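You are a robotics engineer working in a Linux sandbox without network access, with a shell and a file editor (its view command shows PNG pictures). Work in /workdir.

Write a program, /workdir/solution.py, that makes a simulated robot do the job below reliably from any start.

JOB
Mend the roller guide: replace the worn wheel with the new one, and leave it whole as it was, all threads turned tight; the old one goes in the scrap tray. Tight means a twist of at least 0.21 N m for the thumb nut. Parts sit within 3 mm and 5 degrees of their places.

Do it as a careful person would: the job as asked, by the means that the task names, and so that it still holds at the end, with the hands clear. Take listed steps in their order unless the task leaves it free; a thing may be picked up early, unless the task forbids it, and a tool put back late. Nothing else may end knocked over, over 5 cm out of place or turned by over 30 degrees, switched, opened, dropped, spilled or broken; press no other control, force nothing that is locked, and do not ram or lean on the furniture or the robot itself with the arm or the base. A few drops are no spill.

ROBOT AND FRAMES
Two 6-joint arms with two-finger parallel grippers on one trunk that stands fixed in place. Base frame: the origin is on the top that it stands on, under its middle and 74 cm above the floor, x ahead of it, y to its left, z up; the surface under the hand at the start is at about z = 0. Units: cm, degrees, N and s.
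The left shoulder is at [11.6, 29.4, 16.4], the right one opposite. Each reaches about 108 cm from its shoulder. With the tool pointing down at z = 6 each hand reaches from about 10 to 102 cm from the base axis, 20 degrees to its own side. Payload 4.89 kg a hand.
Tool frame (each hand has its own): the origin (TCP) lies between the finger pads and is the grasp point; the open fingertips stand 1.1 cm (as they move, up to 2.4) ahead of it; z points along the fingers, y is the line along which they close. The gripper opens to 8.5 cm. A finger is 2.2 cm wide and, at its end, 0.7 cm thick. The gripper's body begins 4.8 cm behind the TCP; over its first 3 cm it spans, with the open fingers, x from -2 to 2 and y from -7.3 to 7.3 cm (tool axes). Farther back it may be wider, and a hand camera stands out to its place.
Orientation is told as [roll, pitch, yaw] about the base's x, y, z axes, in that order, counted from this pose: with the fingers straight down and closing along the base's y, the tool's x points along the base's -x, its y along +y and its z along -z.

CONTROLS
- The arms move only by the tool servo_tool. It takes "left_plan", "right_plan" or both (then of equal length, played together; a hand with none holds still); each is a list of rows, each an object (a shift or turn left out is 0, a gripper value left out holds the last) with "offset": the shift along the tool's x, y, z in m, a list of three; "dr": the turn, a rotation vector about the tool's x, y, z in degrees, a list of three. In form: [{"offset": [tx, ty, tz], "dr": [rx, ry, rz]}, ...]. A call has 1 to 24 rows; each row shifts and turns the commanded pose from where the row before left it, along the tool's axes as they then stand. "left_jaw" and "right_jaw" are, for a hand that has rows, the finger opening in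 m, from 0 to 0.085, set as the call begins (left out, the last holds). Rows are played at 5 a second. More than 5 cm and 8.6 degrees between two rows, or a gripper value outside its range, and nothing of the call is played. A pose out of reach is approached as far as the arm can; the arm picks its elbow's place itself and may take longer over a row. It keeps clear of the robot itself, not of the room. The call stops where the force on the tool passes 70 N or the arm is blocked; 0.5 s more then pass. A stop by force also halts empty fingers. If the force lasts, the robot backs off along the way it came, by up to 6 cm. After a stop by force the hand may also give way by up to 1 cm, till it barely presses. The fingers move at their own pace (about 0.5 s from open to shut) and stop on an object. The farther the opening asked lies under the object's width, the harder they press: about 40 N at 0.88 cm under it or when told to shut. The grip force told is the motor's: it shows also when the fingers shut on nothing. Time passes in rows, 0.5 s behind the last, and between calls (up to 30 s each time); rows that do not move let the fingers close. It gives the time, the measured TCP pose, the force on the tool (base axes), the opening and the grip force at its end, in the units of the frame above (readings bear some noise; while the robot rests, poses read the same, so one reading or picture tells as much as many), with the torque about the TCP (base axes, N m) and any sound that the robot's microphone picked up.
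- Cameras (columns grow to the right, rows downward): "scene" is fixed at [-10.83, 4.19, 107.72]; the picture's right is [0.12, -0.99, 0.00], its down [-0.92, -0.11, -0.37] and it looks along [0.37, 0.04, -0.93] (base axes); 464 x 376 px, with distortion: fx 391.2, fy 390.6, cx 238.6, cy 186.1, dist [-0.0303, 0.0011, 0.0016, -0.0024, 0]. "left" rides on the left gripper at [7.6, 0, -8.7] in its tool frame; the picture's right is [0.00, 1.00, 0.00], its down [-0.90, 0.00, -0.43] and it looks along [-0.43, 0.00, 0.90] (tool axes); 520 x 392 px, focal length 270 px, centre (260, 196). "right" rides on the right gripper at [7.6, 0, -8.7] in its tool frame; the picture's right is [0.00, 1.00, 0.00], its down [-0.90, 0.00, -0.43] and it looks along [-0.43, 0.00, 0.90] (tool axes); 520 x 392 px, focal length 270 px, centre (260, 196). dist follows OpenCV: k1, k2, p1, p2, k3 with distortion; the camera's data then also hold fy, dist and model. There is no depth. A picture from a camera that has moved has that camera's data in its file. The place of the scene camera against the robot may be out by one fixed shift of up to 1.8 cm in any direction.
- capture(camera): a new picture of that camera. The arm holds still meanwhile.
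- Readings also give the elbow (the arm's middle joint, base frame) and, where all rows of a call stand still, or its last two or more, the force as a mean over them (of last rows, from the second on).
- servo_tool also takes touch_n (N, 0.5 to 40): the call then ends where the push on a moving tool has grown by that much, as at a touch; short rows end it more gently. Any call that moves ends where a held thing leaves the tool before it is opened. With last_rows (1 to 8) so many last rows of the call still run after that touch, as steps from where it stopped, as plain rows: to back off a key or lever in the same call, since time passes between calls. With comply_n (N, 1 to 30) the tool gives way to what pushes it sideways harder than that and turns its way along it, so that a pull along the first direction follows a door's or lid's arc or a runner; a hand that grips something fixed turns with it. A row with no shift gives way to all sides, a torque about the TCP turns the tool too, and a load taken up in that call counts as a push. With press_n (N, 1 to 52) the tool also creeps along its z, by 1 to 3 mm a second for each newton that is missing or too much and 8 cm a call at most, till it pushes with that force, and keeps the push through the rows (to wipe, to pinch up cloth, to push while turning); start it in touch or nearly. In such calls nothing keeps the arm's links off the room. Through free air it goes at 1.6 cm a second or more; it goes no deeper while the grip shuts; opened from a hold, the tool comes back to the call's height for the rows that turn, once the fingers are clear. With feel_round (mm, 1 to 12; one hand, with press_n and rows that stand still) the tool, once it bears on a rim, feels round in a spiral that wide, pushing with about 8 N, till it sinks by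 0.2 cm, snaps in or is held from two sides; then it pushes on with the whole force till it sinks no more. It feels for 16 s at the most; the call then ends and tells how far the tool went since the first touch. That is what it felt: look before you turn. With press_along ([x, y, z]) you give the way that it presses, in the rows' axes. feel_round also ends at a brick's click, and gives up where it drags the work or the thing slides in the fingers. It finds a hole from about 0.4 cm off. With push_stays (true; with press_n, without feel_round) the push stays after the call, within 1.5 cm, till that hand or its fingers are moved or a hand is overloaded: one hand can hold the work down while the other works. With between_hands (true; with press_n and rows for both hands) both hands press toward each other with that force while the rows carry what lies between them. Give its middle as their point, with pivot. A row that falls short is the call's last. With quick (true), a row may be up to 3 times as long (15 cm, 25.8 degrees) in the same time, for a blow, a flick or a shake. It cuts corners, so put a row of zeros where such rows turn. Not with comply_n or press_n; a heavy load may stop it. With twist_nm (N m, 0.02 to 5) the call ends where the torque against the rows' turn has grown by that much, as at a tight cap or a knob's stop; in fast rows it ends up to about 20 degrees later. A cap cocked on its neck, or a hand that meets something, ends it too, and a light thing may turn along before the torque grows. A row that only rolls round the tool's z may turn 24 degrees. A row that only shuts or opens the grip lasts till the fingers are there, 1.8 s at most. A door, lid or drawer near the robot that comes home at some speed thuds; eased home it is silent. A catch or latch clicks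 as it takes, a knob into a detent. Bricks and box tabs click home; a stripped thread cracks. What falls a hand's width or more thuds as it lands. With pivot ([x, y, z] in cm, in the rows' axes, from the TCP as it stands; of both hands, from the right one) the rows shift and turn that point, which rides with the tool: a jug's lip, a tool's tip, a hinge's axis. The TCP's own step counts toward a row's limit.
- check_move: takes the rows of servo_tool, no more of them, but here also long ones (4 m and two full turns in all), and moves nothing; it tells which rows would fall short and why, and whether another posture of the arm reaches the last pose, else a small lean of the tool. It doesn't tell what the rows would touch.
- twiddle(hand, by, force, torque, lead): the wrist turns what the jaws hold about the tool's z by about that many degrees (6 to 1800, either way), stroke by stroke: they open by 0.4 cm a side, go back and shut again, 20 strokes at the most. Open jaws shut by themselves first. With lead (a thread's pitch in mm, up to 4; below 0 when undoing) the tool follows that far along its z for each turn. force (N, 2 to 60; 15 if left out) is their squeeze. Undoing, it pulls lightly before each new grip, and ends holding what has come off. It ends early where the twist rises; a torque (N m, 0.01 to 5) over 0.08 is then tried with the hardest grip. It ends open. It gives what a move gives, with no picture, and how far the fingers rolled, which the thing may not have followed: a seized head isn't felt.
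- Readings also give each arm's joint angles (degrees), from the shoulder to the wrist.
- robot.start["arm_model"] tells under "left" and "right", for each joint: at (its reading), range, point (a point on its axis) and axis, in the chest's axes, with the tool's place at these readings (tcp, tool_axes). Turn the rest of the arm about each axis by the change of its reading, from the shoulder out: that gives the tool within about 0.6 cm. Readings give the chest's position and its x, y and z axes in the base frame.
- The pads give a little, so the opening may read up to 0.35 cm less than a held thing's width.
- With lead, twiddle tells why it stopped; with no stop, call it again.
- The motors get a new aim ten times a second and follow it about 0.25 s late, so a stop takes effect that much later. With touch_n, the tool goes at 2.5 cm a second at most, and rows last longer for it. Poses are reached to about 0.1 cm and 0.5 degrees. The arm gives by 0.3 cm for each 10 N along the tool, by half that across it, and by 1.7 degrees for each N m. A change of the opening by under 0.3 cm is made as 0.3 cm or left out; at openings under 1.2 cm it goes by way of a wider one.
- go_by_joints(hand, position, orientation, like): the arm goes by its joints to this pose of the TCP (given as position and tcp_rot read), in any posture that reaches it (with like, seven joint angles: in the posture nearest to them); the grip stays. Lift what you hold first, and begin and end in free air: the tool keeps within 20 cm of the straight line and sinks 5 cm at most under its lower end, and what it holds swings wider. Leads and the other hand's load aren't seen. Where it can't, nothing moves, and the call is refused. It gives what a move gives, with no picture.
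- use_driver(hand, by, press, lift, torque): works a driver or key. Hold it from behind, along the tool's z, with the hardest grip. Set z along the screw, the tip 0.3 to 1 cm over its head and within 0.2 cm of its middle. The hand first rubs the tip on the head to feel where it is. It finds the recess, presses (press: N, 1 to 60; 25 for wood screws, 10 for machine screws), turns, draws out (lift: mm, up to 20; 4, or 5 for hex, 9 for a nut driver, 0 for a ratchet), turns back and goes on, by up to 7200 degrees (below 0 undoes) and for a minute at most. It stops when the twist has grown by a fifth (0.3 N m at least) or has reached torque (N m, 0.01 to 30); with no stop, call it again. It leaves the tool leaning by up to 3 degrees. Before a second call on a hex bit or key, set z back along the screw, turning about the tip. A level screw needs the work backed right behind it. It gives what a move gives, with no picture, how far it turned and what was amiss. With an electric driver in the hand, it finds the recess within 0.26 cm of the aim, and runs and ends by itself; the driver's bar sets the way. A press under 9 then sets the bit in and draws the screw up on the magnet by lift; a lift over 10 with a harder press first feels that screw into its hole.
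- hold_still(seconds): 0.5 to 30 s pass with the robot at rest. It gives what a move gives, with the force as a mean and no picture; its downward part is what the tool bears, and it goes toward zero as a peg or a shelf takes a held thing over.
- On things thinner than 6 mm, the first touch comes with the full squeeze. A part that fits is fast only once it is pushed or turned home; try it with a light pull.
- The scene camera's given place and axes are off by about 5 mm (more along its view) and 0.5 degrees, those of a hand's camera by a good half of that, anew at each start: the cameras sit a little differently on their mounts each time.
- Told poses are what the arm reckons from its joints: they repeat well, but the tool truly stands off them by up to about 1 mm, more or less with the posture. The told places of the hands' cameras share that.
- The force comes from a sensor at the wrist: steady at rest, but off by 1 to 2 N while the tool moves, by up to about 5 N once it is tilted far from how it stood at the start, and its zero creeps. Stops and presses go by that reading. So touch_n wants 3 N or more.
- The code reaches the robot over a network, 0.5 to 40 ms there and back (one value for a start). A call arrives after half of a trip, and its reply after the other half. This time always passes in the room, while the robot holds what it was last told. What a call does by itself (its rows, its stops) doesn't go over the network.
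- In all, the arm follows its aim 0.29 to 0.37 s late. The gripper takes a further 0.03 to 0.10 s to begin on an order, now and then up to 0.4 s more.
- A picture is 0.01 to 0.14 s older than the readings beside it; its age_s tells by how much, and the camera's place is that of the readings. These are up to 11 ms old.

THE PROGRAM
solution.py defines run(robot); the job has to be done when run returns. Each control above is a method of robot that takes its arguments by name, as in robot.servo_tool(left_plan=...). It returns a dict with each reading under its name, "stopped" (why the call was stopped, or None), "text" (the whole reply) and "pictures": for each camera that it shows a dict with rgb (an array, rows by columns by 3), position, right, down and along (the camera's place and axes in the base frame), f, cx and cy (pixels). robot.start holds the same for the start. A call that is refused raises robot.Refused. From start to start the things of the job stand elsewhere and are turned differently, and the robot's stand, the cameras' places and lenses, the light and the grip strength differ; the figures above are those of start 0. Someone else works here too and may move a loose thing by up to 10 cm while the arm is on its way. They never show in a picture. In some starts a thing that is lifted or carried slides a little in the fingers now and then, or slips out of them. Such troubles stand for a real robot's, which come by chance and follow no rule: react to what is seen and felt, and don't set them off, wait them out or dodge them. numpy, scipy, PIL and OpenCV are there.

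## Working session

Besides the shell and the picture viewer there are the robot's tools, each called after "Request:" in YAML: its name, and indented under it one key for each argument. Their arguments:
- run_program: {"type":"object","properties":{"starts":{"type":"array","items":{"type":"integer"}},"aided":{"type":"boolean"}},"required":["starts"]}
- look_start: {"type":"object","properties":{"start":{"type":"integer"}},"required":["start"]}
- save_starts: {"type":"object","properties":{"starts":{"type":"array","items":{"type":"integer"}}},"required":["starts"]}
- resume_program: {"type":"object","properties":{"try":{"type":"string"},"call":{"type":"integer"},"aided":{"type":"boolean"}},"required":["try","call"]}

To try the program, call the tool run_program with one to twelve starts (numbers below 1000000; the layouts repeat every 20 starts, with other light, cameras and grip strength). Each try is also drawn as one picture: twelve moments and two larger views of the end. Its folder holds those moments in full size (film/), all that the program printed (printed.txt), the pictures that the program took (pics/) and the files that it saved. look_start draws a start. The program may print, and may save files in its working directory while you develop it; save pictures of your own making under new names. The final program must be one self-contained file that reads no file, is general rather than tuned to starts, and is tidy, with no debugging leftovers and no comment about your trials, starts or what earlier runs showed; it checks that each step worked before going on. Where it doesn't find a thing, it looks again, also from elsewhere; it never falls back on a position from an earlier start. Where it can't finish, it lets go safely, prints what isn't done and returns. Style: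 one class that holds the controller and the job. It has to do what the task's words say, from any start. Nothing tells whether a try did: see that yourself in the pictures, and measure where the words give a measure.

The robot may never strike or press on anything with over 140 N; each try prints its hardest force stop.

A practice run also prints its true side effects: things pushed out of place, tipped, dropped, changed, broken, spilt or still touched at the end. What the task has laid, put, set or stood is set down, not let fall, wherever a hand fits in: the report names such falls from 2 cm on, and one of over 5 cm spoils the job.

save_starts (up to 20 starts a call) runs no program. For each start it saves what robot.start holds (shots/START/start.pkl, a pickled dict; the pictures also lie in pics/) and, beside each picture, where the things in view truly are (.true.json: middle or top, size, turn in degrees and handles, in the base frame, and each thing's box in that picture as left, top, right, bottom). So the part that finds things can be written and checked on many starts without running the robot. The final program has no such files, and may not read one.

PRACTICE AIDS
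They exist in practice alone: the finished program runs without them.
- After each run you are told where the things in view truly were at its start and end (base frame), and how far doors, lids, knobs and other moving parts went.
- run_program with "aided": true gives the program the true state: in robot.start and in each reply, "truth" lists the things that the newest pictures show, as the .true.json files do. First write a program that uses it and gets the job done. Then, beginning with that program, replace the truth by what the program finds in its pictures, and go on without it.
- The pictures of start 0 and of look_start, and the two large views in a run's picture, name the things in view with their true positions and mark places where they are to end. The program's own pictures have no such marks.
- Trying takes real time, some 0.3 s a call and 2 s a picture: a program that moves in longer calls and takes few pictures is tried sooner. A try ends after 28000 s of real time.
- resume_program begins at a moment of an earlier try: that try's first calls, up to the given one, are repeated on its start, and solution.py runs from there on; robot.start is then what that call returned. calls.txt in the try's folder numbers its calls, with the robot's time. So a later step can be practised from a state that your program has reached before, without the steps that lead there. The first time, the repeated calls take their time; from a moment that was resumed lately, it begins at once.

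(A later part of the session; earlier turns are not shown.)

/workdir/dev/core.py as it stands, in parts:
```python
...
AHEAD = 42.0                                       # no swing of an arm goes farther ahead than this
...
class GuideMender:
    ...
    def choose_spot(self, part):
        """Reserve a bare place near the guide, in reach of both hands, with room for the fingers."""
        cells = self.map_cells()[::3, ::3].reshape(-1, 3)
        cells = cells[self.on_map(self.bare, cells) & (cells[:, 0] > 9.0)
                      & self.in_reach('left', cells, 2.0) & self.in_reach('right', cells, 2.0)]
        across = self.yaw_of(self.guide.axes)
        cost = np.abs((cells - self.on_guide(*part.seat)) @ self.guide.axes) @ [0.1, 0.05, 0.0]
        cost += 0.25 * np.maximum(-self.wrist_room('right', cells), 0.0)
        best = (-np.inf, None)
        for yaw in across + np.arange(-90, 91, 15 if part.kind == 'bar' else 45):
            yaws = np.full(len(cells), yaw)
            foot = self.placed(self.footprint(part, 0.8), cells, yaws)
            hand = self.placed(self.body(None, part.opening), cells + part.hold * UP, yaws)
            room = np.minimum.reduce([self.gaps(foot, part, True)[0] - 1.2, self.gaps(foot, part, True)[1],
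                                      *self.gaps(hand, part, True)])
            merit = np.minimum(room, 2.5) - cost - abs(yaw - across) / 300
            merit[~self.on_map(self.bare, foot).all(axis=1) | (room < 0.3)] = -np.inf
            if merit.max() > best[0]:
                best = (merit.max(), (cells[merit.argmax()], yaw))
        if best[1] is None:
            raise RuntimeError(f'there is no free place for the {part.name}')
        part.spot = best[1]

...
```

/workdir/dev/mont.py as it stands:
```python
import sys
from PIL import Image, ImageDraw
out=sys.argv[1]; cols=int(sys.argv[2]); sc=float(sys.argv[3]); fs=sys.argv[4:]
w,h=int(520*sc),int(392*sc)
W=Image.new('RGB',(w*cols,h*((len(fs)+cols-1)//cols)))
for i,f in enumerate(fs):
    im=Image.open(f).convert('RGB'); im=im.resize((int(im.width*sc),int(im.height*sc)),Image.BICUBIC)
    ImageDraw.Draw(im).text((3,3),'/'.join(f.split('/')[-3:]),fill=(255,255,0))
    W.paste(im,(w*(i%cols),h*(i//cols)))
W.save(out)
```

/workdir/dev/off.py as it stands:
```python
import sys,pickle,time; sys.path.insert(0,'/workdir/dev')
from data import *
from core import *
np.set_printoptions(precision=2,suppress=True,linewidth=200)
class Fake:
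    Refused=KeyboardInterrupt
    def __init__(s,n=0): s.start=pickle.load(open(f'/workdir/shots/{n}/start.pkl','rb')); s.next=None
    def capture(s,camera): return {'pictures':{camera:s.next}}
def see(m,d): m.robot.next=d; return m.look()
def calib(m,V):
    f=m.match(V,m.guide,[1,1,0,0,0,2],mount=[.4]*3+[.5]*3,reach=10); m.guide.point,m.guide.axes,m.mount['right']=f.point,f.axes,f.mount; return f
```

View /workdir/dev/m.png

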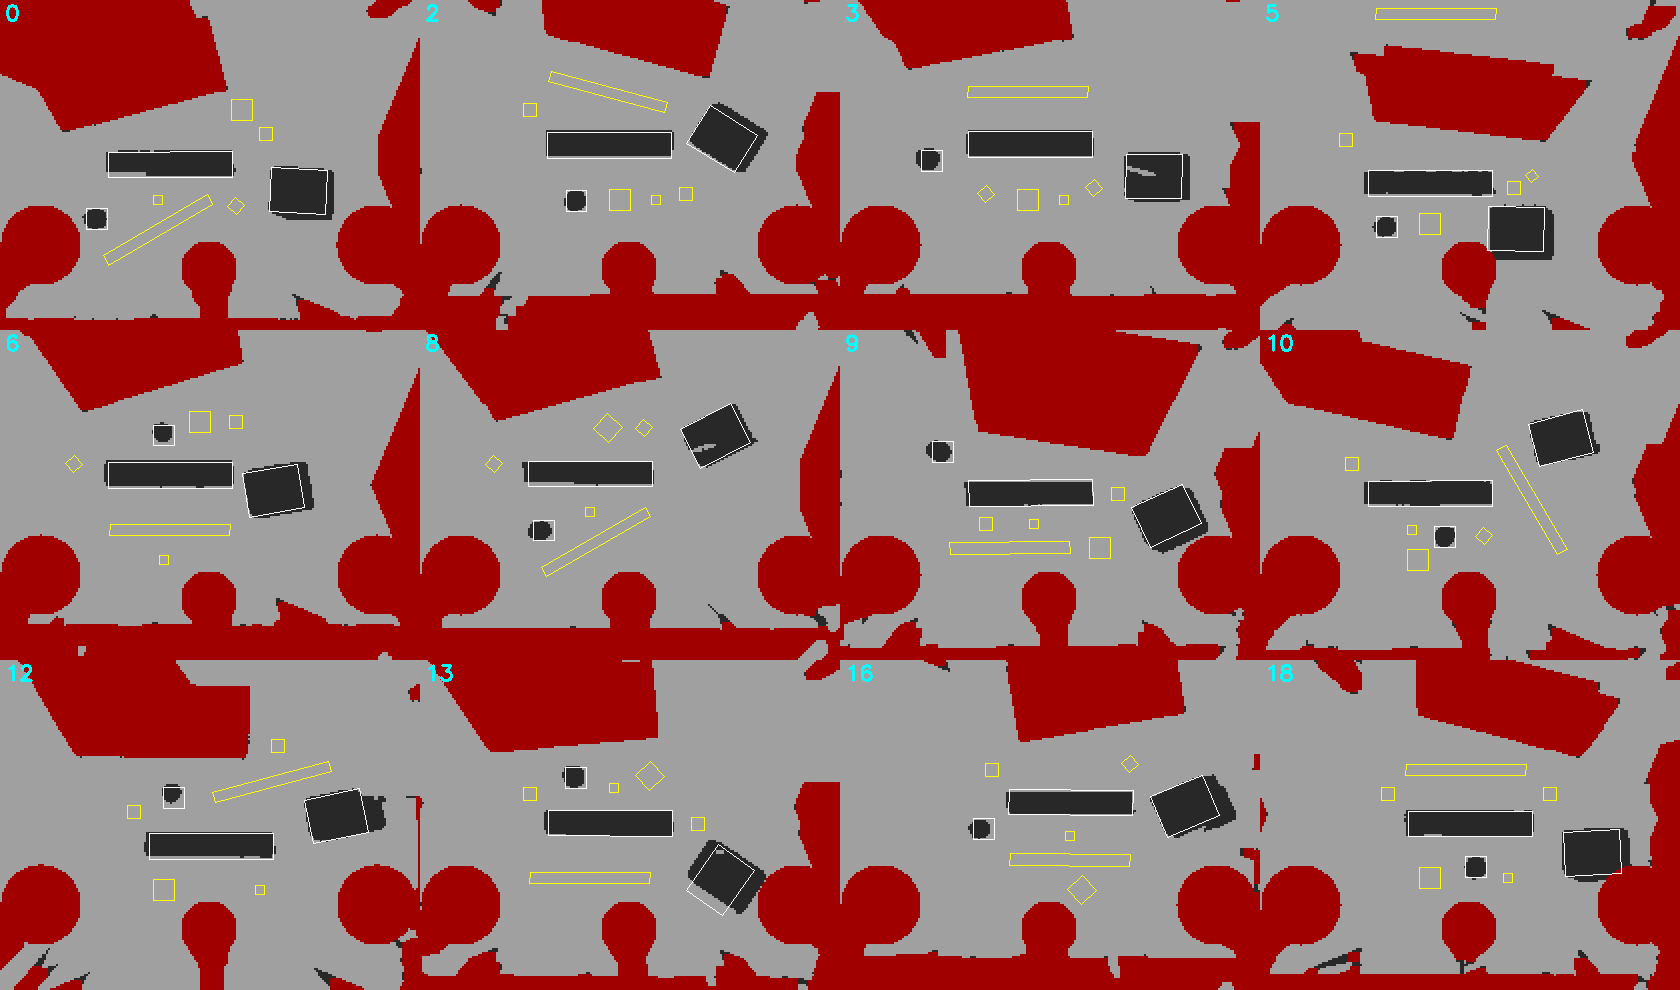

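```bash
cd /workdir && for s in 5 9 12 2; do grep "choose_spot" runs/011_start$s/log.txt | cut -c1-120; echo; done; diff <(sed -n '/def choose_spot/,/part.spot = best/p' dev/core_v1.py) <(sed -n '/def choose_spot/,/part.spot = best/p' dev/core.py); python dev/mont.py dev/m.png 3 1.2 shots/5/pics/000_scene.png shots/9/pics/000_scene.png shots/0/pics/000_scene.png $(ls runs/011_start5/film/*.png | sed -n '3p;5p;8p')
```

```text
   > choose_spot tie bar (array([34. , 32.5,  0. ]), np.float64(0.05342248485105472))
   > choose_spot upper wheel (array([ 23.5, -17. ,   0. ]), np.float64(135.05342248485107))
   > choose_spot spacer (array([11.5, 11.5,  0. ]), np.float64(0.05342248485105472))
   > choose_spot thumb nut 1 (array([ 31. , -27.5,   0. ]), np.float64(45.053422484851055))
   > choose_spot thumb nut 2 (array([32.5, 26.5,  0. ]), np.float64(90.05342248485105))

   > choose_spot tie bar (array([13., 10.,  0.]), np.float64(90.07392441217569))
   > choose_spot upper wheel (array([ 13. , -12.5,   0. ]), np.float64(90.07392441217569))
   > choose_spot spacer (array([46., 28.,  0.]), np.float64(45.073924412175685))
   > choose_spot thumb nut 1 (array([ 29.5, -20. ,   0. ]), np.float64(0.07392441217568546))
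   > choose_spot thumb nut 2 (array([ 35.5, -32. ,   0. ]), np.float64(45.073924412175685))

   > choose_spot tie bar (array([ 37. , -15.5,   0. ]), np.float64(104.97998457251657))
   > choose_spot upper wheel (array([31. , 20.5,  0. ]), np.float64(89.97998457251657))
   > choose_spot spacer (array([ 11.5, -14. ,   0. ]), np.float64(44.97998457251657))
   > choose_spot thumb nut 1 (array([ 47.5, -18.5,   0. ]), np.float64(89.97998457251657))
   > choose_spot thumb nut 2 (array([11.5, 13. ,  0. ]), np.float64(-0.020015427483428994))

   > choose_spot tie bar (array([44.5,  7. ,  0. ]), np.float64(89.96185590835015))
   > choose_spot upper wheel (array([17.5,  2.5,  0. ]), np.float64(89.96185590835015))
   > choose_spot spacer (array([17.5, -6.5,  0. ]), np.float64(89.96185590835015))
   > choose_spot thumb nut 1 (array([ 20.5, -15.5,   0. ]), np.float64(89.96185590835015))
   > choose_spot thumb nut 2 (array([40., 28.,  0.]), np.float64(89.96185590835015))

6a7,8
>         cost = np.abs((cells - self.on_guide(*part.seat)) @ self.guide.axes) @ [0.1, 0.05, 0.0]
>         cost += 0.25 * np.maximum(-self.wrist_room('right', cells), 0.0)
14,15c16
<             way = np.linalg.norm((cells - self.on_guide(*part.seat))[:, :2], axis=1)
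<             merit = np.minimum(room, 2.5) - way / 25 - abs(yaw - across) / 300
---
>             merit = np.minimum(room, 2.5) - cost - abs(yaw - across) / 300
```

View /workdir/dev/m.png

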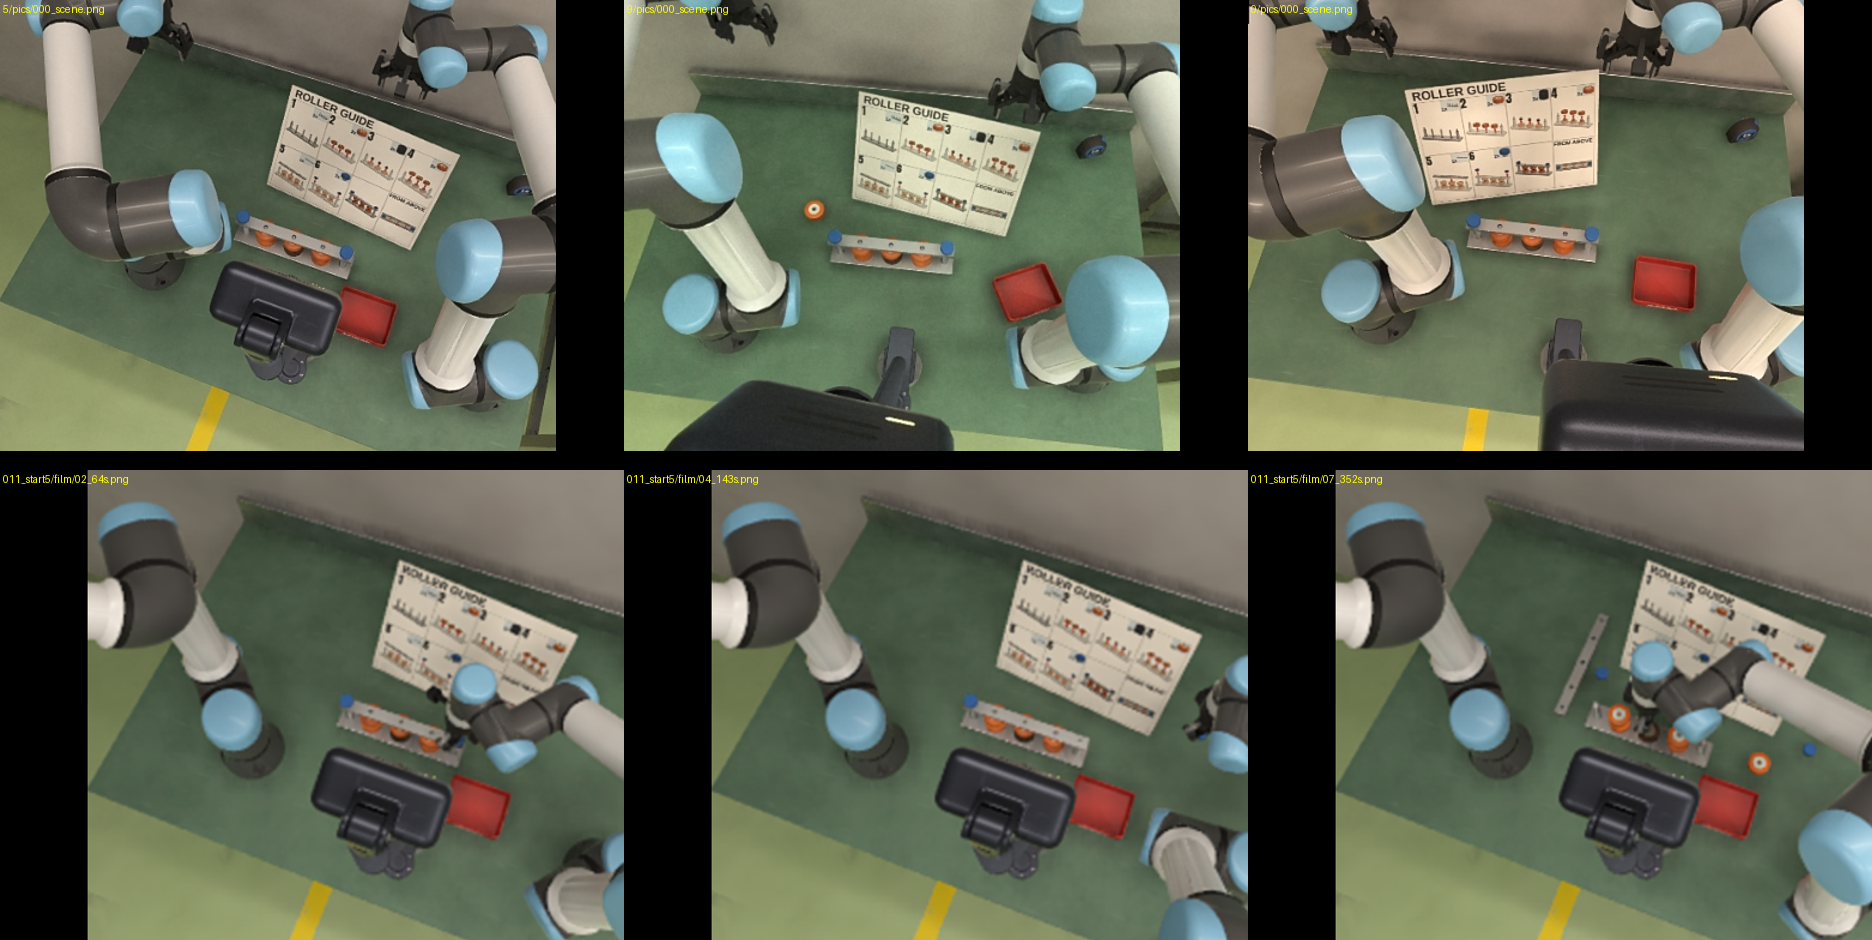

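```bash
cd /workdir && python - <<'EOF'
s=open('/workdir/dev/core.py').read()
s=s.replace("(cells[:, 0] > 9.0)\n","(cells[:, 0] > 11.0) & (cells[:, 0] < AHEAD + 5.0)\n")
s=s.replace("@ [0.1, 0.05, 0.0]","@ [0.08, 0.05, 0.0]")
open('/workdir/dev/core.py','w').write(s)
EOF
cd dev && python t7.py && cd .. && cat dev/core.py dev/debug.py dev/exp_drop.py > solution.py && python -m py_compile solution.py && rm -rf __pycache__
```

```text
0 [26.35  9.77] 90 ['bar(13,7)w19', 'wheel(36,-10)w11', 'spacer(18,-10)w16', 'nut(44,-11)w9', 'nut(34,-18)w3'] 0.4
2 [31.1   5.05] 90 ['bar(44,6)w-1', 'wheel(18,2)w15', 'spacer(18,-6)w10', 'nut(19,-14)w11', 'nut(40,25)w6'] 0.5
3 [31.34  4.88] 90 ['bar(44,6)w9', 'wheel(18,6)w15', 'spacer(18,-4)w13', 'nut(20,-11)w7', 'nut(19,16)w18'] 0.5
5 [21.64  9.79] 90 ['bar(26,-22)w2', 'wheel(12,10)w8', 'spacer(22,-12)w6', 'nut(34,-29)w-5', 'nut(32,31)w-8'] 0.3
6 [31.09  9.91] 90 ['bar(18,10)w16', 'wheel(44,2)w12', 'spacer(44,-6)w15', 'nut(38,-11)w9', 'nut(34,34)w4'] 0.5
8 [31.54  9.84] 90 ['bar(14,8)w19', 'wheel(43,6)w8', 'spacer(22,10)w15', 'nut(43,-4)w15', 'nut(34,34)w2'] 0.5
9 [26.7   4.76] 90 ['bar(13,10)w12', 'wheel(13,-12)w12', 'spacer(26,-17)w5', 'nut(20,-16)w10', 'nut(19,16)w8'] 0.4
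10 [26.58  9.94] 90 ['bar(25,-16)w5', 'wheel(14,-4)w12', 'spacer(12,13)w15', 'nut(43,-4)w8', 'nut(34,30)w-3'] 0.4
12 [20.91 -0.29] 90 ['bar(37,-16)w14', 'wheel(30,20)w2', 'spacer(12,-11)w13', 'nut(46,-17)w7', 'nut(12,13)w17'] 0.5
13 [26.67  4.87] 90 ['bar(13,10)w18', 'wheel(38,-5)w13', 'spacer(36,4)w8', 'nut(26,-17)w4', 'nut(34,25)w2'] 0.5
16 [31.91 -5.24] 90 ['bar(18,-5)w12', 'wheel(44,-23)w11', 'spacer(24,-5)w14', 'nut(24,-18)w10', 'nut(40,14)w-0'] 0.5
18 [26.48 -0.18] 90 ['bar(40,1)w0', 'wheel(13,10)w18', 'spacer(13,-10)w15', 'nut(34,-22)w4', 'nut(34,20)w7'] 0.5
```

Request:
run_program:
  starts: [0,1,3,5,6,8,10,11,13,15,16,18]
  aided: true

```text
start 0: the program ran to its end; ended at 632 s after 405 calls; force stops 0; side effects: lg worn was dropped, not set down; lg bar was dropped, not set down; lg high1 was dropped, not set down; lg low1 was dropped, not set down; picture: runs/012_start0/film.png
truly, at the start (base frame, cm): wheel middle [26.5, 17.4, 3.0], turned -90.0 degrees; wheel middle [26.5, 17.4, 7.0], turned -90.0 degrees; wheel middle [26.5, 10.0, 7.0], turned -90.0 degrees; wheel middle [26.5, 2.6, 3.0], turned -90.0 degrees; wheel middle [26.5, 2.6, 7.0], turned -90.0 degrees; tie bar middle [26.5, 10.0, 8.8], turned -90.0 degrees; thumb nut middle [26.5, 23.2, 10.6], turned -90.0 degrees; thumb nut middle [26.5, -3.2, 10.6], turned -90.0 degrees; worn wheel middle [26.5, 10.0, 3.0], turned -90.0 degrees; scrap top [19.8, -21.6, 0.4], turned -93.0 degrees; leaflet middle [48.3, 18.3, 13.3], turned -75.0 degrees; guide base middle [26.5, 10.0, 5.1], turned -90.0 degrees
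truly, at the end (base frame, cm): wheel middle [26.5, 17.4, 3.0], turned -90.0 degrees; wheel middle [26.5, 17.4, 7.0], turned -90.0 degrees; wheel middle [21.9, 9.8, 2.5], turned -41.0 degrees; black spacer middle [28.8, -1.3, 2.4], turned -103.0 degrees; wheel middle [32.5, 3.8, 1.1], turned -110.0 degrees; wheel middle [26.4, 2.6, 3.0], turned -90.0 degrees; wheel middle [26.4, 2.6, 7.0], turned -90.0 degrees; tie bar middle [19.3, 8.3, 0.6], turned -99.0 degrees; thumb nut middle [35.6, 21.2, 1.3], turned 128.0 degrees; thumb nut middle [34.5, -16.9, 1.2], turned 177.0 degrees; worn wheel middle [37.1, 10.9, 1.1], turned -27.0 degrees; scrap top [19.8, -21.6, 0.4], turned -93.0 degrees; scrap tray middle [19.8, -21.6, 1.8], turned -93.0 degrees; guide base middle [26.5, 10.0, 5.1], turned -90.0 degrees; leaflet middle [48.9, 18.7, 13.3], turned -75.0 degrees; tape measure middle [64.0, -42.0, 3.3], turned -70.0 degrees

start 1: the program ran to its end; ended at 624 s after 399 calls; force stops 0; side effects: lg worn was dropped, not set down; lg high1 was dropped, not set down; lg low1 was dropped, not set down; lg bar was dropped, not set down; picture: runs/012_start1/film.png
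truly, at the start (base frame, cm): wheel middle [26.5, 12.4, 3.0], turned -90.0 degrees; black spacer middle [26.5, 12.4, 5.0], turned -90.0 degrees; wheel middle [26.5, 12.4, 7.0], turned -90.0 degrees; wheel middle [35.1, 19.1, 1.1], turned 40.0 degrees; wheel middle [26.5, 5.0, 7.0], turned -90.0 degrees; wheel middle [26.5, -2.4, 3.0], turned -90.0 degrees; wheel middle [26.5, -2.4, 7.0], turned -90.0 degrees; tie bar middle [26.5, 5.0, 8.8], turned -90.0 degrees; thumb nut middle [26.5, 18.2, 10.6], turned -90.0 degrees; thumb nut middle [26.5, -8.2, 10.6], turned -90.0 degrees; worn wheel middle [26.5, 5.0, 3.0], turned -90.0 degrees; leaflet middle [53.8, -0.2, 13.3], turned -98.0 degrees; tape measure middle [64.0, -47.0, 3.3], turned -70.0 degrees; scrap tray middle [22.5, -22.8, 1.8], turned -102.0 degrees
truly, at the end (base frame, cm): wheel middle [26.5, 12.4, 3.0], turned -90.0 degrees; wheel middle [26.5, 12.4, 7.0], turned -90.0 degrees; wheel middle [31.5, 14.9, 2.6], turned 88.0 degrees; tie bar middle [21.1, 6.6, 0.6], turned -91.0 degrees; thumb nut middle [35.3, 21.1, 1.2], turned 56.0 degrees; thumb nut middle [40.1, -13.9, 1.3], turned 38.0 degrees; worn wheel middle [37.3, -20.0, 1.1], turned -88.0 degrees; guide base middle [26.4, 5.0, 5.1], turned -90.0 degrees; leaflet middle [53.8, -0.2, 13.3], turned -98.0 degrees

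start 3: the program ran to its end; ended at 679 s after 448 calls; force stops 0; side effects: lg worn was dropped, not set down; lg high1 was dropped, not set down; lg low1 was dropped, not set down; picture: runs/012_start3/film.png
truly, at the start (base frame, cm): wheel middle [31.5, 12.4, 3.0], turned -90.0 degrees; wheel middle [31.5, 12.4, 7.0], turned -90.0 degrees; wheel middle [27.5, 29.7, 1.1], turned -128.0 degrees; wheel middle [31.5, 5.0, 7.0], turned -90.0 degrees; wheel middle [31.5, -2.4, 3.0], turned -90.0 degrees; wheel middle [31.5, -2.4, 7.0], turned -90.0 degrees; tie bar middle [31.5, 5.0, 8.8], turned -90.0 degrees; thumb nut middle [31.5, 18.2, 10.6], turned -90.0 degrees; thumb nut middle [31.5, -8.2, 10.6], turned -90.0 degrees; worn wheel middle [31.5, 5.0, 3.0], turned -90.0 degrees; scrap top [23.6, -25.7, 0.4], turned -90.0 degrees; leaflet middle [63.1, 16.5, 13.3], turned -79.0 degrees; guide base middle [31.5, 5.0, 5.1], turned -90.0 degrees
truly, at the end (base frame, cm): wheel middle [31.5, 12.4, 3.0], turned -90.0 degrees; black spacer middle [31.5, 12.4, 5.0], turned -90.0 degrees; wheel middle [31.5, 12.4, 7.0], turned -90.0 degrees; wheel middle [24.6, 12.3, 1.1], turned -8.0 degrees; black spacer middle [22.0, 1.8, 1.1], turned -3.0 degrees; wheel middle [23.6, 5.7, 1.1], turned -60.0 degrees; wheel middle [31.5, -2.4, 3.0], turned -90.0 degrees; wheel middle [31.5, -2.4, 7.0], turned -90.0 degrees; tie bar middle [39.2, 5.7, 0.6], turned -89.0 degrees; thumb nut middle [24.2, -10.1, 1.2], turned 107.0 degrees; worn wheel middle [35.4, 5.7, 2.3], turned 44.0 degrees; scrap top [23.6, -25.7, 0.4], turned -90.0 degrees; scrap tray middle [23.6, -25.7, 1.8], turned -90.0 degrees; guide base middle [31.5, 5.0, 5.1], turned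 -90.0 degrees

start 5: the program ran to its end; ended at 667 s after 436 calls; force stops 0; side effects: lg worn was dropped, not set down; lg bar was dropped, not set down; picture: runs/012_start5/film.png
truly, at the start (base frame, cm): wheel middle [21.5, 17.4, 3.0], turned -90.0 degrees; wheel middle [21.5, 17.4, 7.0], turned -90.0 degrees; wheel middle [21.5, 10.0, 7.0], turned -90.0 degrees; wheel middle [21.5, 2.6, 3.0], turned -90.0 degrees; wheel middle [21.5, 2.6, 7.0], turned -90.0 degrees; tie bar middle [21.5, 10.0, 8.8], turned -90.0 degrees; thumb nut middle [21.5, 23.2, 10.6], turned -90.0 degrees; thumb nut middle [21.5, -3.2, 10.6], turned -90.0 degrees; worn wheel middle [21.5, 10.0, 3.0], turned -90.0 degrees; scrap top [10.6, -12.1, 0.4], turned -90.0 degrees; leaflet middle [43.6, 1.3, 13.3], turned -97.0 degrees
truly, at the end (base frame, cm): wheel middle [21.5, 17.4, 3.0], turned -90.0 degrees; wheel middle [21.5, 17.4, 7.0], turned -90.0 degrees; wheel middle [13.4, 26.0, 1.1], turned -77.0 degrees; black spacer middle [34.7, 20.9, 0.9], turned 158.0 degrees; wheel middle [9.0, 11.2, 1.1], turned -69.0 degrees; wheel middle [21.4, 2.6, 3.0], turned -90.0 degrees; wheel middle [21.4, 2.5, 7.0], turned -90.0 degrees; tie bar middle [33.7, -13.6, 0.6], turned -71.0 degrees; thumb nut middle [31.0, 16.9, 1.3], turned -70.0 degrees; thumb nut middle [11.2, 5.1, 1.2], turned 138.0 degrees; scrap top [10.6, -12.1, 0.4], turned -90.0 degrees; guide base middle [21.5, 10.0, 5.1], turned -90.0 degrees; scrap tray middle [10.6, -12.1, 1.8], turned -90.0 degrees; leaflet middle [47.3, 2.5, 13.3], turned -88.0 degrees

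start 6: the program ran to its end; ended at 564 s after 349 calls; force stops 0; side effects: lg worn was dropped, not set down; picture: runs/012_start6/film.png
truly, at the start (base frame, cm): wheel middle [31.5, 17.4, 3.0], turned -90.0 degrees; black spacer middle [31.5, 17.4, 5.0], turned -90.0 degrees; wheel middle [31.5, 17.4, 7.0], turned -90.0 degrees; wheel middle [41.6, 11.6, 1.1], turned -156.0 degrees; black spacer middle [31.5, 10.0, 5.0], turned -90.0 degrees; wheel middle [31.5, 10.0, 7.0], turned -90.0 degrees; wheel middle [31.5, 2.6, 3.0], turned -90.0 degrees; black spacer middle [31.5, 2.6, 5.0], turned -90.0 degrees; wheel middle [31.5, 2.6, 7.0], turned -90.0 degrees; tie bar middle [31.5, 10.0, 8.8], turned -90.0 degrees; thumb nut middle [31.5, 23.2, 10.6], turned -90.0 degrees; thumb nut middle [31.5, -3.2, 10.6], turned -90.0 degrees; worn wheel middle [31.5, 10.0, 3.0], turned -90.0 degrees; scrap top [27.5, -16.2, 0.4], turned -80.0 degrees; leaflet middle [62.0, 14.5, 13.3], turned -73.0 degrees; guide base middle [31.5, 10.0, 5.1], turned -90.0 degrees
truly, at the end (base frame, cm): wheel middle [31.5, 17.4, 3.0], turned -90.0 degrees; black spacer middle [31.5, 17.4, 5.0], turned -90.0 degrees; wheel middle [31.5, 17.4, 7.0], turned -90.0 degrees; wheel middle [41.8, 11.6, 1.1], turned -160.0 degrees; black spacer middle [39.9, 2.6, 0.9], turned -107.0 degrees; wheel middle [37.5, 8.0, 1.1], turned -107.0 degrees; wheel middle [31.4, 2.6, 3.0], turned -90.0 degrees; black spacer middle [31.4, 2.6, 5.0], turned -90.0 degrees; wheel middle [31.4, 2.6, 7.0], turned -90.0 degrees; tie bar middle [25.0, 10.0, 0.6], turned -90.0 degrees; thumb nut middle [31.8, 27.4, 1.3], turned 0.0 degrees; thumb nut middle [33.8, -4.9, 2.8], turned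 48.0 degrees; worn wheel middle [25.2, 6.7, 2.3], turned -32.0 degrees; scrap top [27.5, -16.2, 0.4], turned -80.0 degrees; guide base middle [31.5, 10.0, 5.1], turned -90.0 degrees; scrap tray middle [27.5, -16.2, 1.8], turned -80.0 degrees

start 8: the program ran to its end; ended at 713 s after 450 calls; force stops 0; side effects: lg spacer1 on the floor; lg worn was dropped, not set down; picture: runs/012_start8/film.png
truly, at the start (base frame, cm): wheel middle [31.5, 17.4, 3.0], turned -90.0 degrees; wheel middle [31.5, 17.4, 7.0], turned -90.0 degrees; wheel middle [17.4, 21.6, 1.1], turned 40.0 degrees; wheel middle [31.5, 10.0, 7.0], turned -90.0 degrees; wheel middle [31.5, 2.6, 3.0], turned -90.0 degrees; wheel middle [31.5, 2.6, 7.0], turned -90.0 degrees; tie bar middle [31.5, 10.0, 8.8], turned -90.0 degrees; thumb nut middle [31.5, 23.2, 10.6], turned -90.0 degrees; thumb nut middle [31.5, -3.2, 10.6], turned -90.0 degrees; worn wheel middle [31.5, 10.0, 3.0], turned -90.0 degrees; scrap top [40.6, -21.0, 0.4], turned -63.0 degrees; scrap tray middle [40.6, -21.0, 1.8], turned -63.0 degrees; leaflet middle [58.8, 15.0, 13.3], turned -74.0 degrees; guide base middle [31.5, 10.0, 5.1], turned -90.0 degrees; tape measure middle [69.0, -42.0, 3.3], turned -70.0 degrees
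truly, at the end (base frame, cm): wheel middle [31.4, 17.4, 3.0], turned -90.0 degrees; black spacer middle [31.4, 17.4, 5.0], turned -90.0 degrees; wheel middle [31.4, 17.4, 7.0], turned -90.0 degrees; wheel middle [19.9, 22.0, 1.1], turned 58.0 degrees; wheel middle [39.9, 8.0, 1.1], turned -59.0 degrees; wheel middle [31.4, 2.6, 3.0], turned -90.0 degrees; black spacer middle [31.4, 2.6, 5.0], turned -90.0 degrees; wheel middle [31.4, 2.6, 7.0], turned -90.0 degrees; tie bar middle [17.3, 8.6, 0.6], turned -76.0 degrees; thumb nut middle [37.3, 33.9, 1.5], turned -123.0 degrees; thumb nut middle [69.3, -18.6, 1.5], turned 148.0 degrees; worn wheel middle [24.9, -1.9, 1.1], turned -20.0 degrees; scrap top [40.6, -21.0, 0.4], turned -63.0 degrees; guide base middle [31.4, 10.0, 5.1], turned -90.0 degrees; leaflet middle [58.8, 15.0, 13.3], turned -74.0 degrees; scrap tray middle [40.6, -21.0, 1.8], turned -63.0 degrees

start 10: the program ran to its end; ended at 634 s after 398 calls; force stops 0; side effects: lg worn was dropped, not set down; lg bar was dropped, not set down; lg low1 was dropped, not set down; lg high1 was dropped, not set down; picture: runs/012_start10/film.png
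truly, at the start (base frame, cm): wheel middle [26.5, 17.4, 3.0], turned -90.0 degrees; wheel middle [26.5, 17.4, 7.0], turned -90.0 degrees; wheel middle [15.8, 6.0, 1.1], turned -38.0 degrees; wheel middle [26.5, 10.0, 7.0], turned -90.0 degrees; wheel middle [26.5, 2.6, 3.0], turned -90.0 degrees; wheel middle [26.5, 2.6, 7.0], turned -90.0 degrees; tie bar middle [26.5, 10.0, 8.8], turned -90.0 degrees; thumb nut middle [26.5, 23.2, 10.6], turned -90.0 degrees; thumb nut middle [26.5, -3.2, 10.6], turned -90.0 degrees; worn wheel middle [26.5, 10.0, 3.0], turned -90.0 degrees; scrap top [39.9, -22.7, 0.4], turned -78.0 degrees; leaflet middle [53.5, 22.2, 13.3], turned -103.0 degrees; scrap tray middle [39.9, -22.7, 1.8], turned -78.0 degrees; tape measure middle [64.0, -42.0, 3.3], turned -70.0 degrees
truly, at the end (base frame, cm): wheel middle [26.5, 17.4, 3.0], turned -90.0 degrees; wheel middle [26.5, 17.4, 7.0], turned -90.0 degrees; wheel middle [6.4, 14.6, 1.1], turned 115.0 degrees; black spacer middle [15.1, 13.9, 1.1], turned -134.0 degrees; wheel middle [26.4, 2.6, 3.0], turned -90.0 degrees; wheel middle [26.4, 2.6, 7.0], turned -90.0 degrees; tie bar middle [21.7, -9.1, 1.4], turned -72.0 degrees; thumb nut middle [42.6, 27.1, 1.2], turned 173.0 degrees; thumb nut middle [24.5, -7.8, 1.5], turned 76.0 degrees; worn wheel middle [33.9, 11.7, 1.1], turned -3.0 degrees; scrap top [39.9, -22.7, 0.4], turned -78.0 degrees; leaflet middle [53.5, 22.2, 13.3], turned -103.0 degrees; guide base middle [26.5, 10.0, 5.1], turned -90.0 degrees

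start 11: the program ran to its end; ended at 764 s after 460 calls; force stops 0; side effects: lg low1 on the floor; lg worn was dropped, not set down; lg bar was dropped, not set down; lg low1 was dropped, not set down; lg high1 was dropped, not set down; picture: runs/012_start11/film.png
truly, at the start (base frame, cm): wheel middle [31.5, 12.4, 3.0], turned -90.0 degrees; wheel middle [31.5, 12.4, 7.0], turned -90.0 degrees; wheel middle [34.4, 31.1, 1.1], turned 79.0 degrees; wheel middle [31.5, 5.0, 7.0], turned -90.0 degrees; wheel middle [31.5, -2.4, 3.0], turned -90.0 degrees; wheel middle [31.5, -2.4, 7.0], turned -90.0 degrees; tie bar middle [31.5, 5.0, 8.8], turned -90.0 degrees; thumb nut middle [31.5, 18.2, 10.6], turned -90.0 degrees; thumb nut middle [31.5, -8.2, 10.6], turned -90.0 degrees; worn wheel middle [31.5, 5.0, 3.0], turned -90.0 degrees; scrap top [32.0, -20.8, 0.4], turned -97.0 degrees; leaflet middle [62.1, 9.9, 13.3], turned -102.0 degrees; scrap tray middle [32.0, -20.8, 1.8], turned -97.0 degrees; guide base middle [31.5, 5.0, 5.1], turned -90.0 degrees
truly, at the end (base frame, cm):

start 13: the program ran to its end; ended at 609 s after 386 calls; force stops 0; side effects: lg worn was dropped, not set down; picture: runs/012_start13/film.png
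truly, at the start (base frame, cm): wheel middle [26.5, 12.4, 3.0], turned -90.0 degrees; wheel middle [26.5, 12.4, 7.0], turned -90.0 degrees; wheel middle [37.9, 13.7, 1.1], turned -136.0 degrees; wheel middle [26.5, 5.0, 7.0], turned -90.0 degrees; wheel middle [26.5, -2.4, 3.0], turned -90.0 degrees; wheel middle [26.5, -2.4, 7.0], turned -90.0 degrees; tie bar middle [26.5, 5.0, 8.8], turned -90.0 degrees; thumb nut middle [26.5, 18.2, 10.6], turned -90.0 degrees; thumb nut middle [26.5, -8.2, 10.6], turned -90.0 degrees; worn wheel middle [26.5, 5.0, 3.0], turned -90.0 degrees; scrap top [14.3, -23.2, 0.4], turned -123.0 degrees; leaflet middle [55.4, 14.5, 13.3], turned -85.0 degrees; tape measure middle [64.0, -47.0, 3.3], turned -70.0 degrees; guide base middle [26.5, 5.0, 5.1], turned -90.0 degrees
truly, at the end (base frame, cm): wheel middle [26.5, 12.4, 3.0], turned -90.0 degrees; black spacer middle [26.5, 12.4, 5.0], turned -90.0 degrees; wheel middle [26.5, 12.4, 7.0], turned -90.0 degrees; wheel middle [36.7, 8.7, 1.1], turned -141.0 degrees; wheel middle [35.5, -6.9, 5.1], turned -89.0 degrees; wheel middle [26.5, -2.4, 3.0], turned -90.0 degrees; black spacer middle [26.5, -2.4, 5.0], turned -90.0 degrees; wheel middle [26.5, -2.4, 7.0], turned -90.0 degrees; tie bar middle [17.0, 8.5, 0.6], turned -87.0 degrees; thumb nut middle [14.3, 28.8, 1.3], turned -180.0 degrees; thumb nut middle [35.2, -12.9, 1.2], turned -47.0 degrees; worn wheel middle [35.5, -7.0, 1.1], turned -90.0 degrees; scrap top [14.3, -23.2, 0.4], turned -123.0 degrees; guide base middle [26.5, 5.0, 5.1], turned -90.0 degrees; scrap tray middle [14.3, -23.2, 1.8], turned -123.0 degrees; leaflet middle [55.4, 14.5, 13.3], turned -85.0 degrees

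start 15: the program ran to its end; ended at 676 s after 428 calls; force stops 0; side effects: lg worn was dropped, not set down; lg bar was dropped, not set down; lg high1 was dropped, not set down; lg low1 was dropped, not set down; picture: runs/012_start15/film.png
truly, at the start (base frame, cm): wheel middle [31.5, 12.4, 3.0], turned -90.0 degrees; wheel middle [31.5, 12.4, 7.0], turned -90.0 degrees; wheel middle [11.5, 19.2, 1.1], turned 51.0 degrees; wheel middle [31.5, 5.0, 7.0], turned -90.0 degrees; wheel middle [31.5, -2.4, 3.0], turned -90.0 degrees; wheel middle [31.5, -2.4, 7.0], turned -90.0 degrees; tie bar middle [31.5, 5.0, 8.8], turned -90.0 degrees; thumb nut middle [31.5, 18.2, 10.6], turned -90.0 degrees; thumb nut middle [31.5, -8.2, 10.6], turned -90.0 degrees; worn wheel middle [31.5, 5.0, 3.0], turned -90.0 degrees; scrap top [45.2, -24.8, 0.4], turned -60.0 degrees; scrap tray middle [45.2, -24.8, 1.8], turned -60.0 degrees; leaflet middle [64.8, 7.5, 13.3], turned -88.0 degrees; tape measure middle [69.0, -47.0, 3.3], turned -70.0 degrees; guide base middle [31.5, 5.0, 5.1], turned -90.0 degrees
truly, at the end (base frame, cm): wheel middle [31.4, 12.4, 3.0], turned -90.0 degrees; wheel middle [31.5, 12.4, 7.0], turned -90.0 degrees; wheel middle [26.2, 8.7, 1.9], turned 50.0 degrees; black spacer middle [15.7, 1.1, 1.1], turned -76.0 degrees; wheel middle [20.0, 4.1, 1.1], turned -99.0 degrees; wheel middle [31.4, -2.4, 3.0], turned -90.0 degrees; black spacer middle [31.4, -2.4, 5.0], turned -90.0 degrees; wheel middle [31.4, -2.4, 7.0], turned -90.0 degrees; tie bar middle [39.3, 5.5, 0.6], turned -90.0 degrees; thumb nut middle [13.8, 19.1, 1.2], turned -140.0 degrees; thumb nut middle [35.4, -17.2, 1.5], turned 165.0 degrees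; worn wheel middle [26.6, 1.8, 2.0], turned -97.0 degrees; scrap top [45.2, -24.8, 0.4], turned -60.0 degrees; scrap tray middle [45.2, -24.8, 1.8], turned -60.0 degrees; guide base middle [31.4, 5.0, 5.1], turned -90.0 degrees; leaflet middle [64.8, 7.5, 13.3], turned -88.0 degrees

start 16: the program ran to its end; ended at 587 s after 382 calls; force stops 0; side effects: lg worn was dropped, not set down; picture: runs/012_start16/film.png
truly, at the start (base frame, cm): wheel middle [31.5, 2.4, 3.0], turned -90.0 degrees; wheel middle [31.5, 2.4, 7.0], turned -90.0 degrees; wheel middle [24.7, 16.9, 1.1], turned -94.0 degrees; wheel middle [31.5, -5.0, 7.0], turned -90.0 degrees; wheel middle [31.5, -12.4, 3.0], turned -90.0 degrees; wheel middle [31.5, -12.4, 7.0], turned -90.0 degrees; tie bar middle [31.5, -5.0, 8.8], turned -90.0 degrees; thumb nut middle [31.5, 8.2, 10.6], turned -90.0 degrees; thumb nut middle [31.5, -18.2, 10.6], turned -90.0 degrees; worn wheel middle [31.5, -5.0, 3.0], turned -90.0 degrees; tape measure middle [69.0, -57.0, 3.3], turned -70.0 degrees; leaflet middle [59.2, -11.3, 13.3], turned -80.0 degrees; guide base middle [31.5, -5.0, 5.1], turned -90.0 degrees
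truly, at the end (base frame, cm): wheel middle [31.4, 2.4, 3.0], turned -87.0 degrees; wheel middle [31.4, 2.4, 7.0], turned -88.0 degrees; wheel middle [8.2, -2.4, 2.6], turned -2.0 degrees; black spacer middle [15.3, -5.1, 1.1], turned -84.0 degrees; wheel middle [37.2, -10.1, 1.1], turned -112.0 degrees; wheel middle [31.5, -12.4, 7.0], turned -90.0 degrees; tie bar middle [24.8, -3.8, 0.6], turned -84.0 degrees; thumb nut middle [42.2, 21.6, 1.2], turned 113.0 degrees; worn wheel middle [35.8, 4.0, 2.6], turned -113.0 degrees; guide base middle [31.4, -5.0, 5.1], turned -90.0 degrees; leaflet middle [59.2, -11.3, 13.3], turned -80.0 degrees

start 18: the program ran to its end; ended at 714 s after 476 calls; force stops 0; side effects: lg worn was dropped, not set down; lg high1 was dropped, not set down; lg bar was dropped, not set down; lg low1 was dropped, not set down; picture: runs/012_start18/film.png
truly, at the start (base frame, cm): wheel middle [26.5, 7.4, 3.0], turned -90.0 degrees; wheel middle [26.5, 7.4, 7.0], turned -90.0 degrees; wheel middle [15.5, -1.7, 1.1], turned 96.0 degrees; wheel middle [26.5, 0.0, 7.0], turned -90.0 degrees; wheel middle [26.5, -7.4, 3.0], turned -90.0 degrees; wheel middle [26.5, -7.4, 7.0], turned -90.0 degrees; tie bar middle [26.5, 0.0, 8.8], turned -90.0 degrees; thumb nut middle [26.5, 13.2, 10.6], turned -90.0 degrees; thumb nut middle [26.5, -13.2, 10.6], turned -90.0 degrees; worn wheel middle [26.5, 0.0, 3.0], turned -90.0 degrees; scrap top [19.4, -30.4, 0.4], turned -86.0 degrees; leaflet middle [57.5, -9.9, 13.3], turned -105.0 degrees; tape measure middle [64.0, -52.0, 3.3], turned -70.0 degrees
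truly, at the end (base frame, cm): wheel middle [26.4, 7.4, 3.0], turned -90.0 degrees; wheel middle [26.5, 7.4, 7.0], turned -90.0 degrees; wheel middle [15.2, 0.6, 1.1], turned 133.0 degrees; black spacer middle [21.8, -5.8, 0.9], turned -101.0 degrees; wheel middle [21.7, 3.3, 2.0], turned -83.0 degrees; wheel middle [26.4, -7.4, 3.0], turned -90.0 degrees; wheel middle [26.4, -7.4, 7.0], turned -90.0 degrees; tie bar middle [36.0, 1.2, 2.6], turned -86.0 degrees; thumb nut middle [31.6, 23.1, 1.5], turned -17.0 degrees; thumb nut middle [28.6, -24.8, 1.2], turned 25.0 degrees; worn wheel middle [34.8, -2.5, 1.1], turned 178.0 degrees; scrap top [19.4, -30.4, 0.4], turned -86.0 degrees; scrap tray middle [19.4, -30.4, 1.8], turned -86.0 degrees; guide base middle [26.4, 0.0, 5.1], turned -90.0 degrees; leaflet middle [57.5, -9.9, 13.3], turned -105.0 degrees
```

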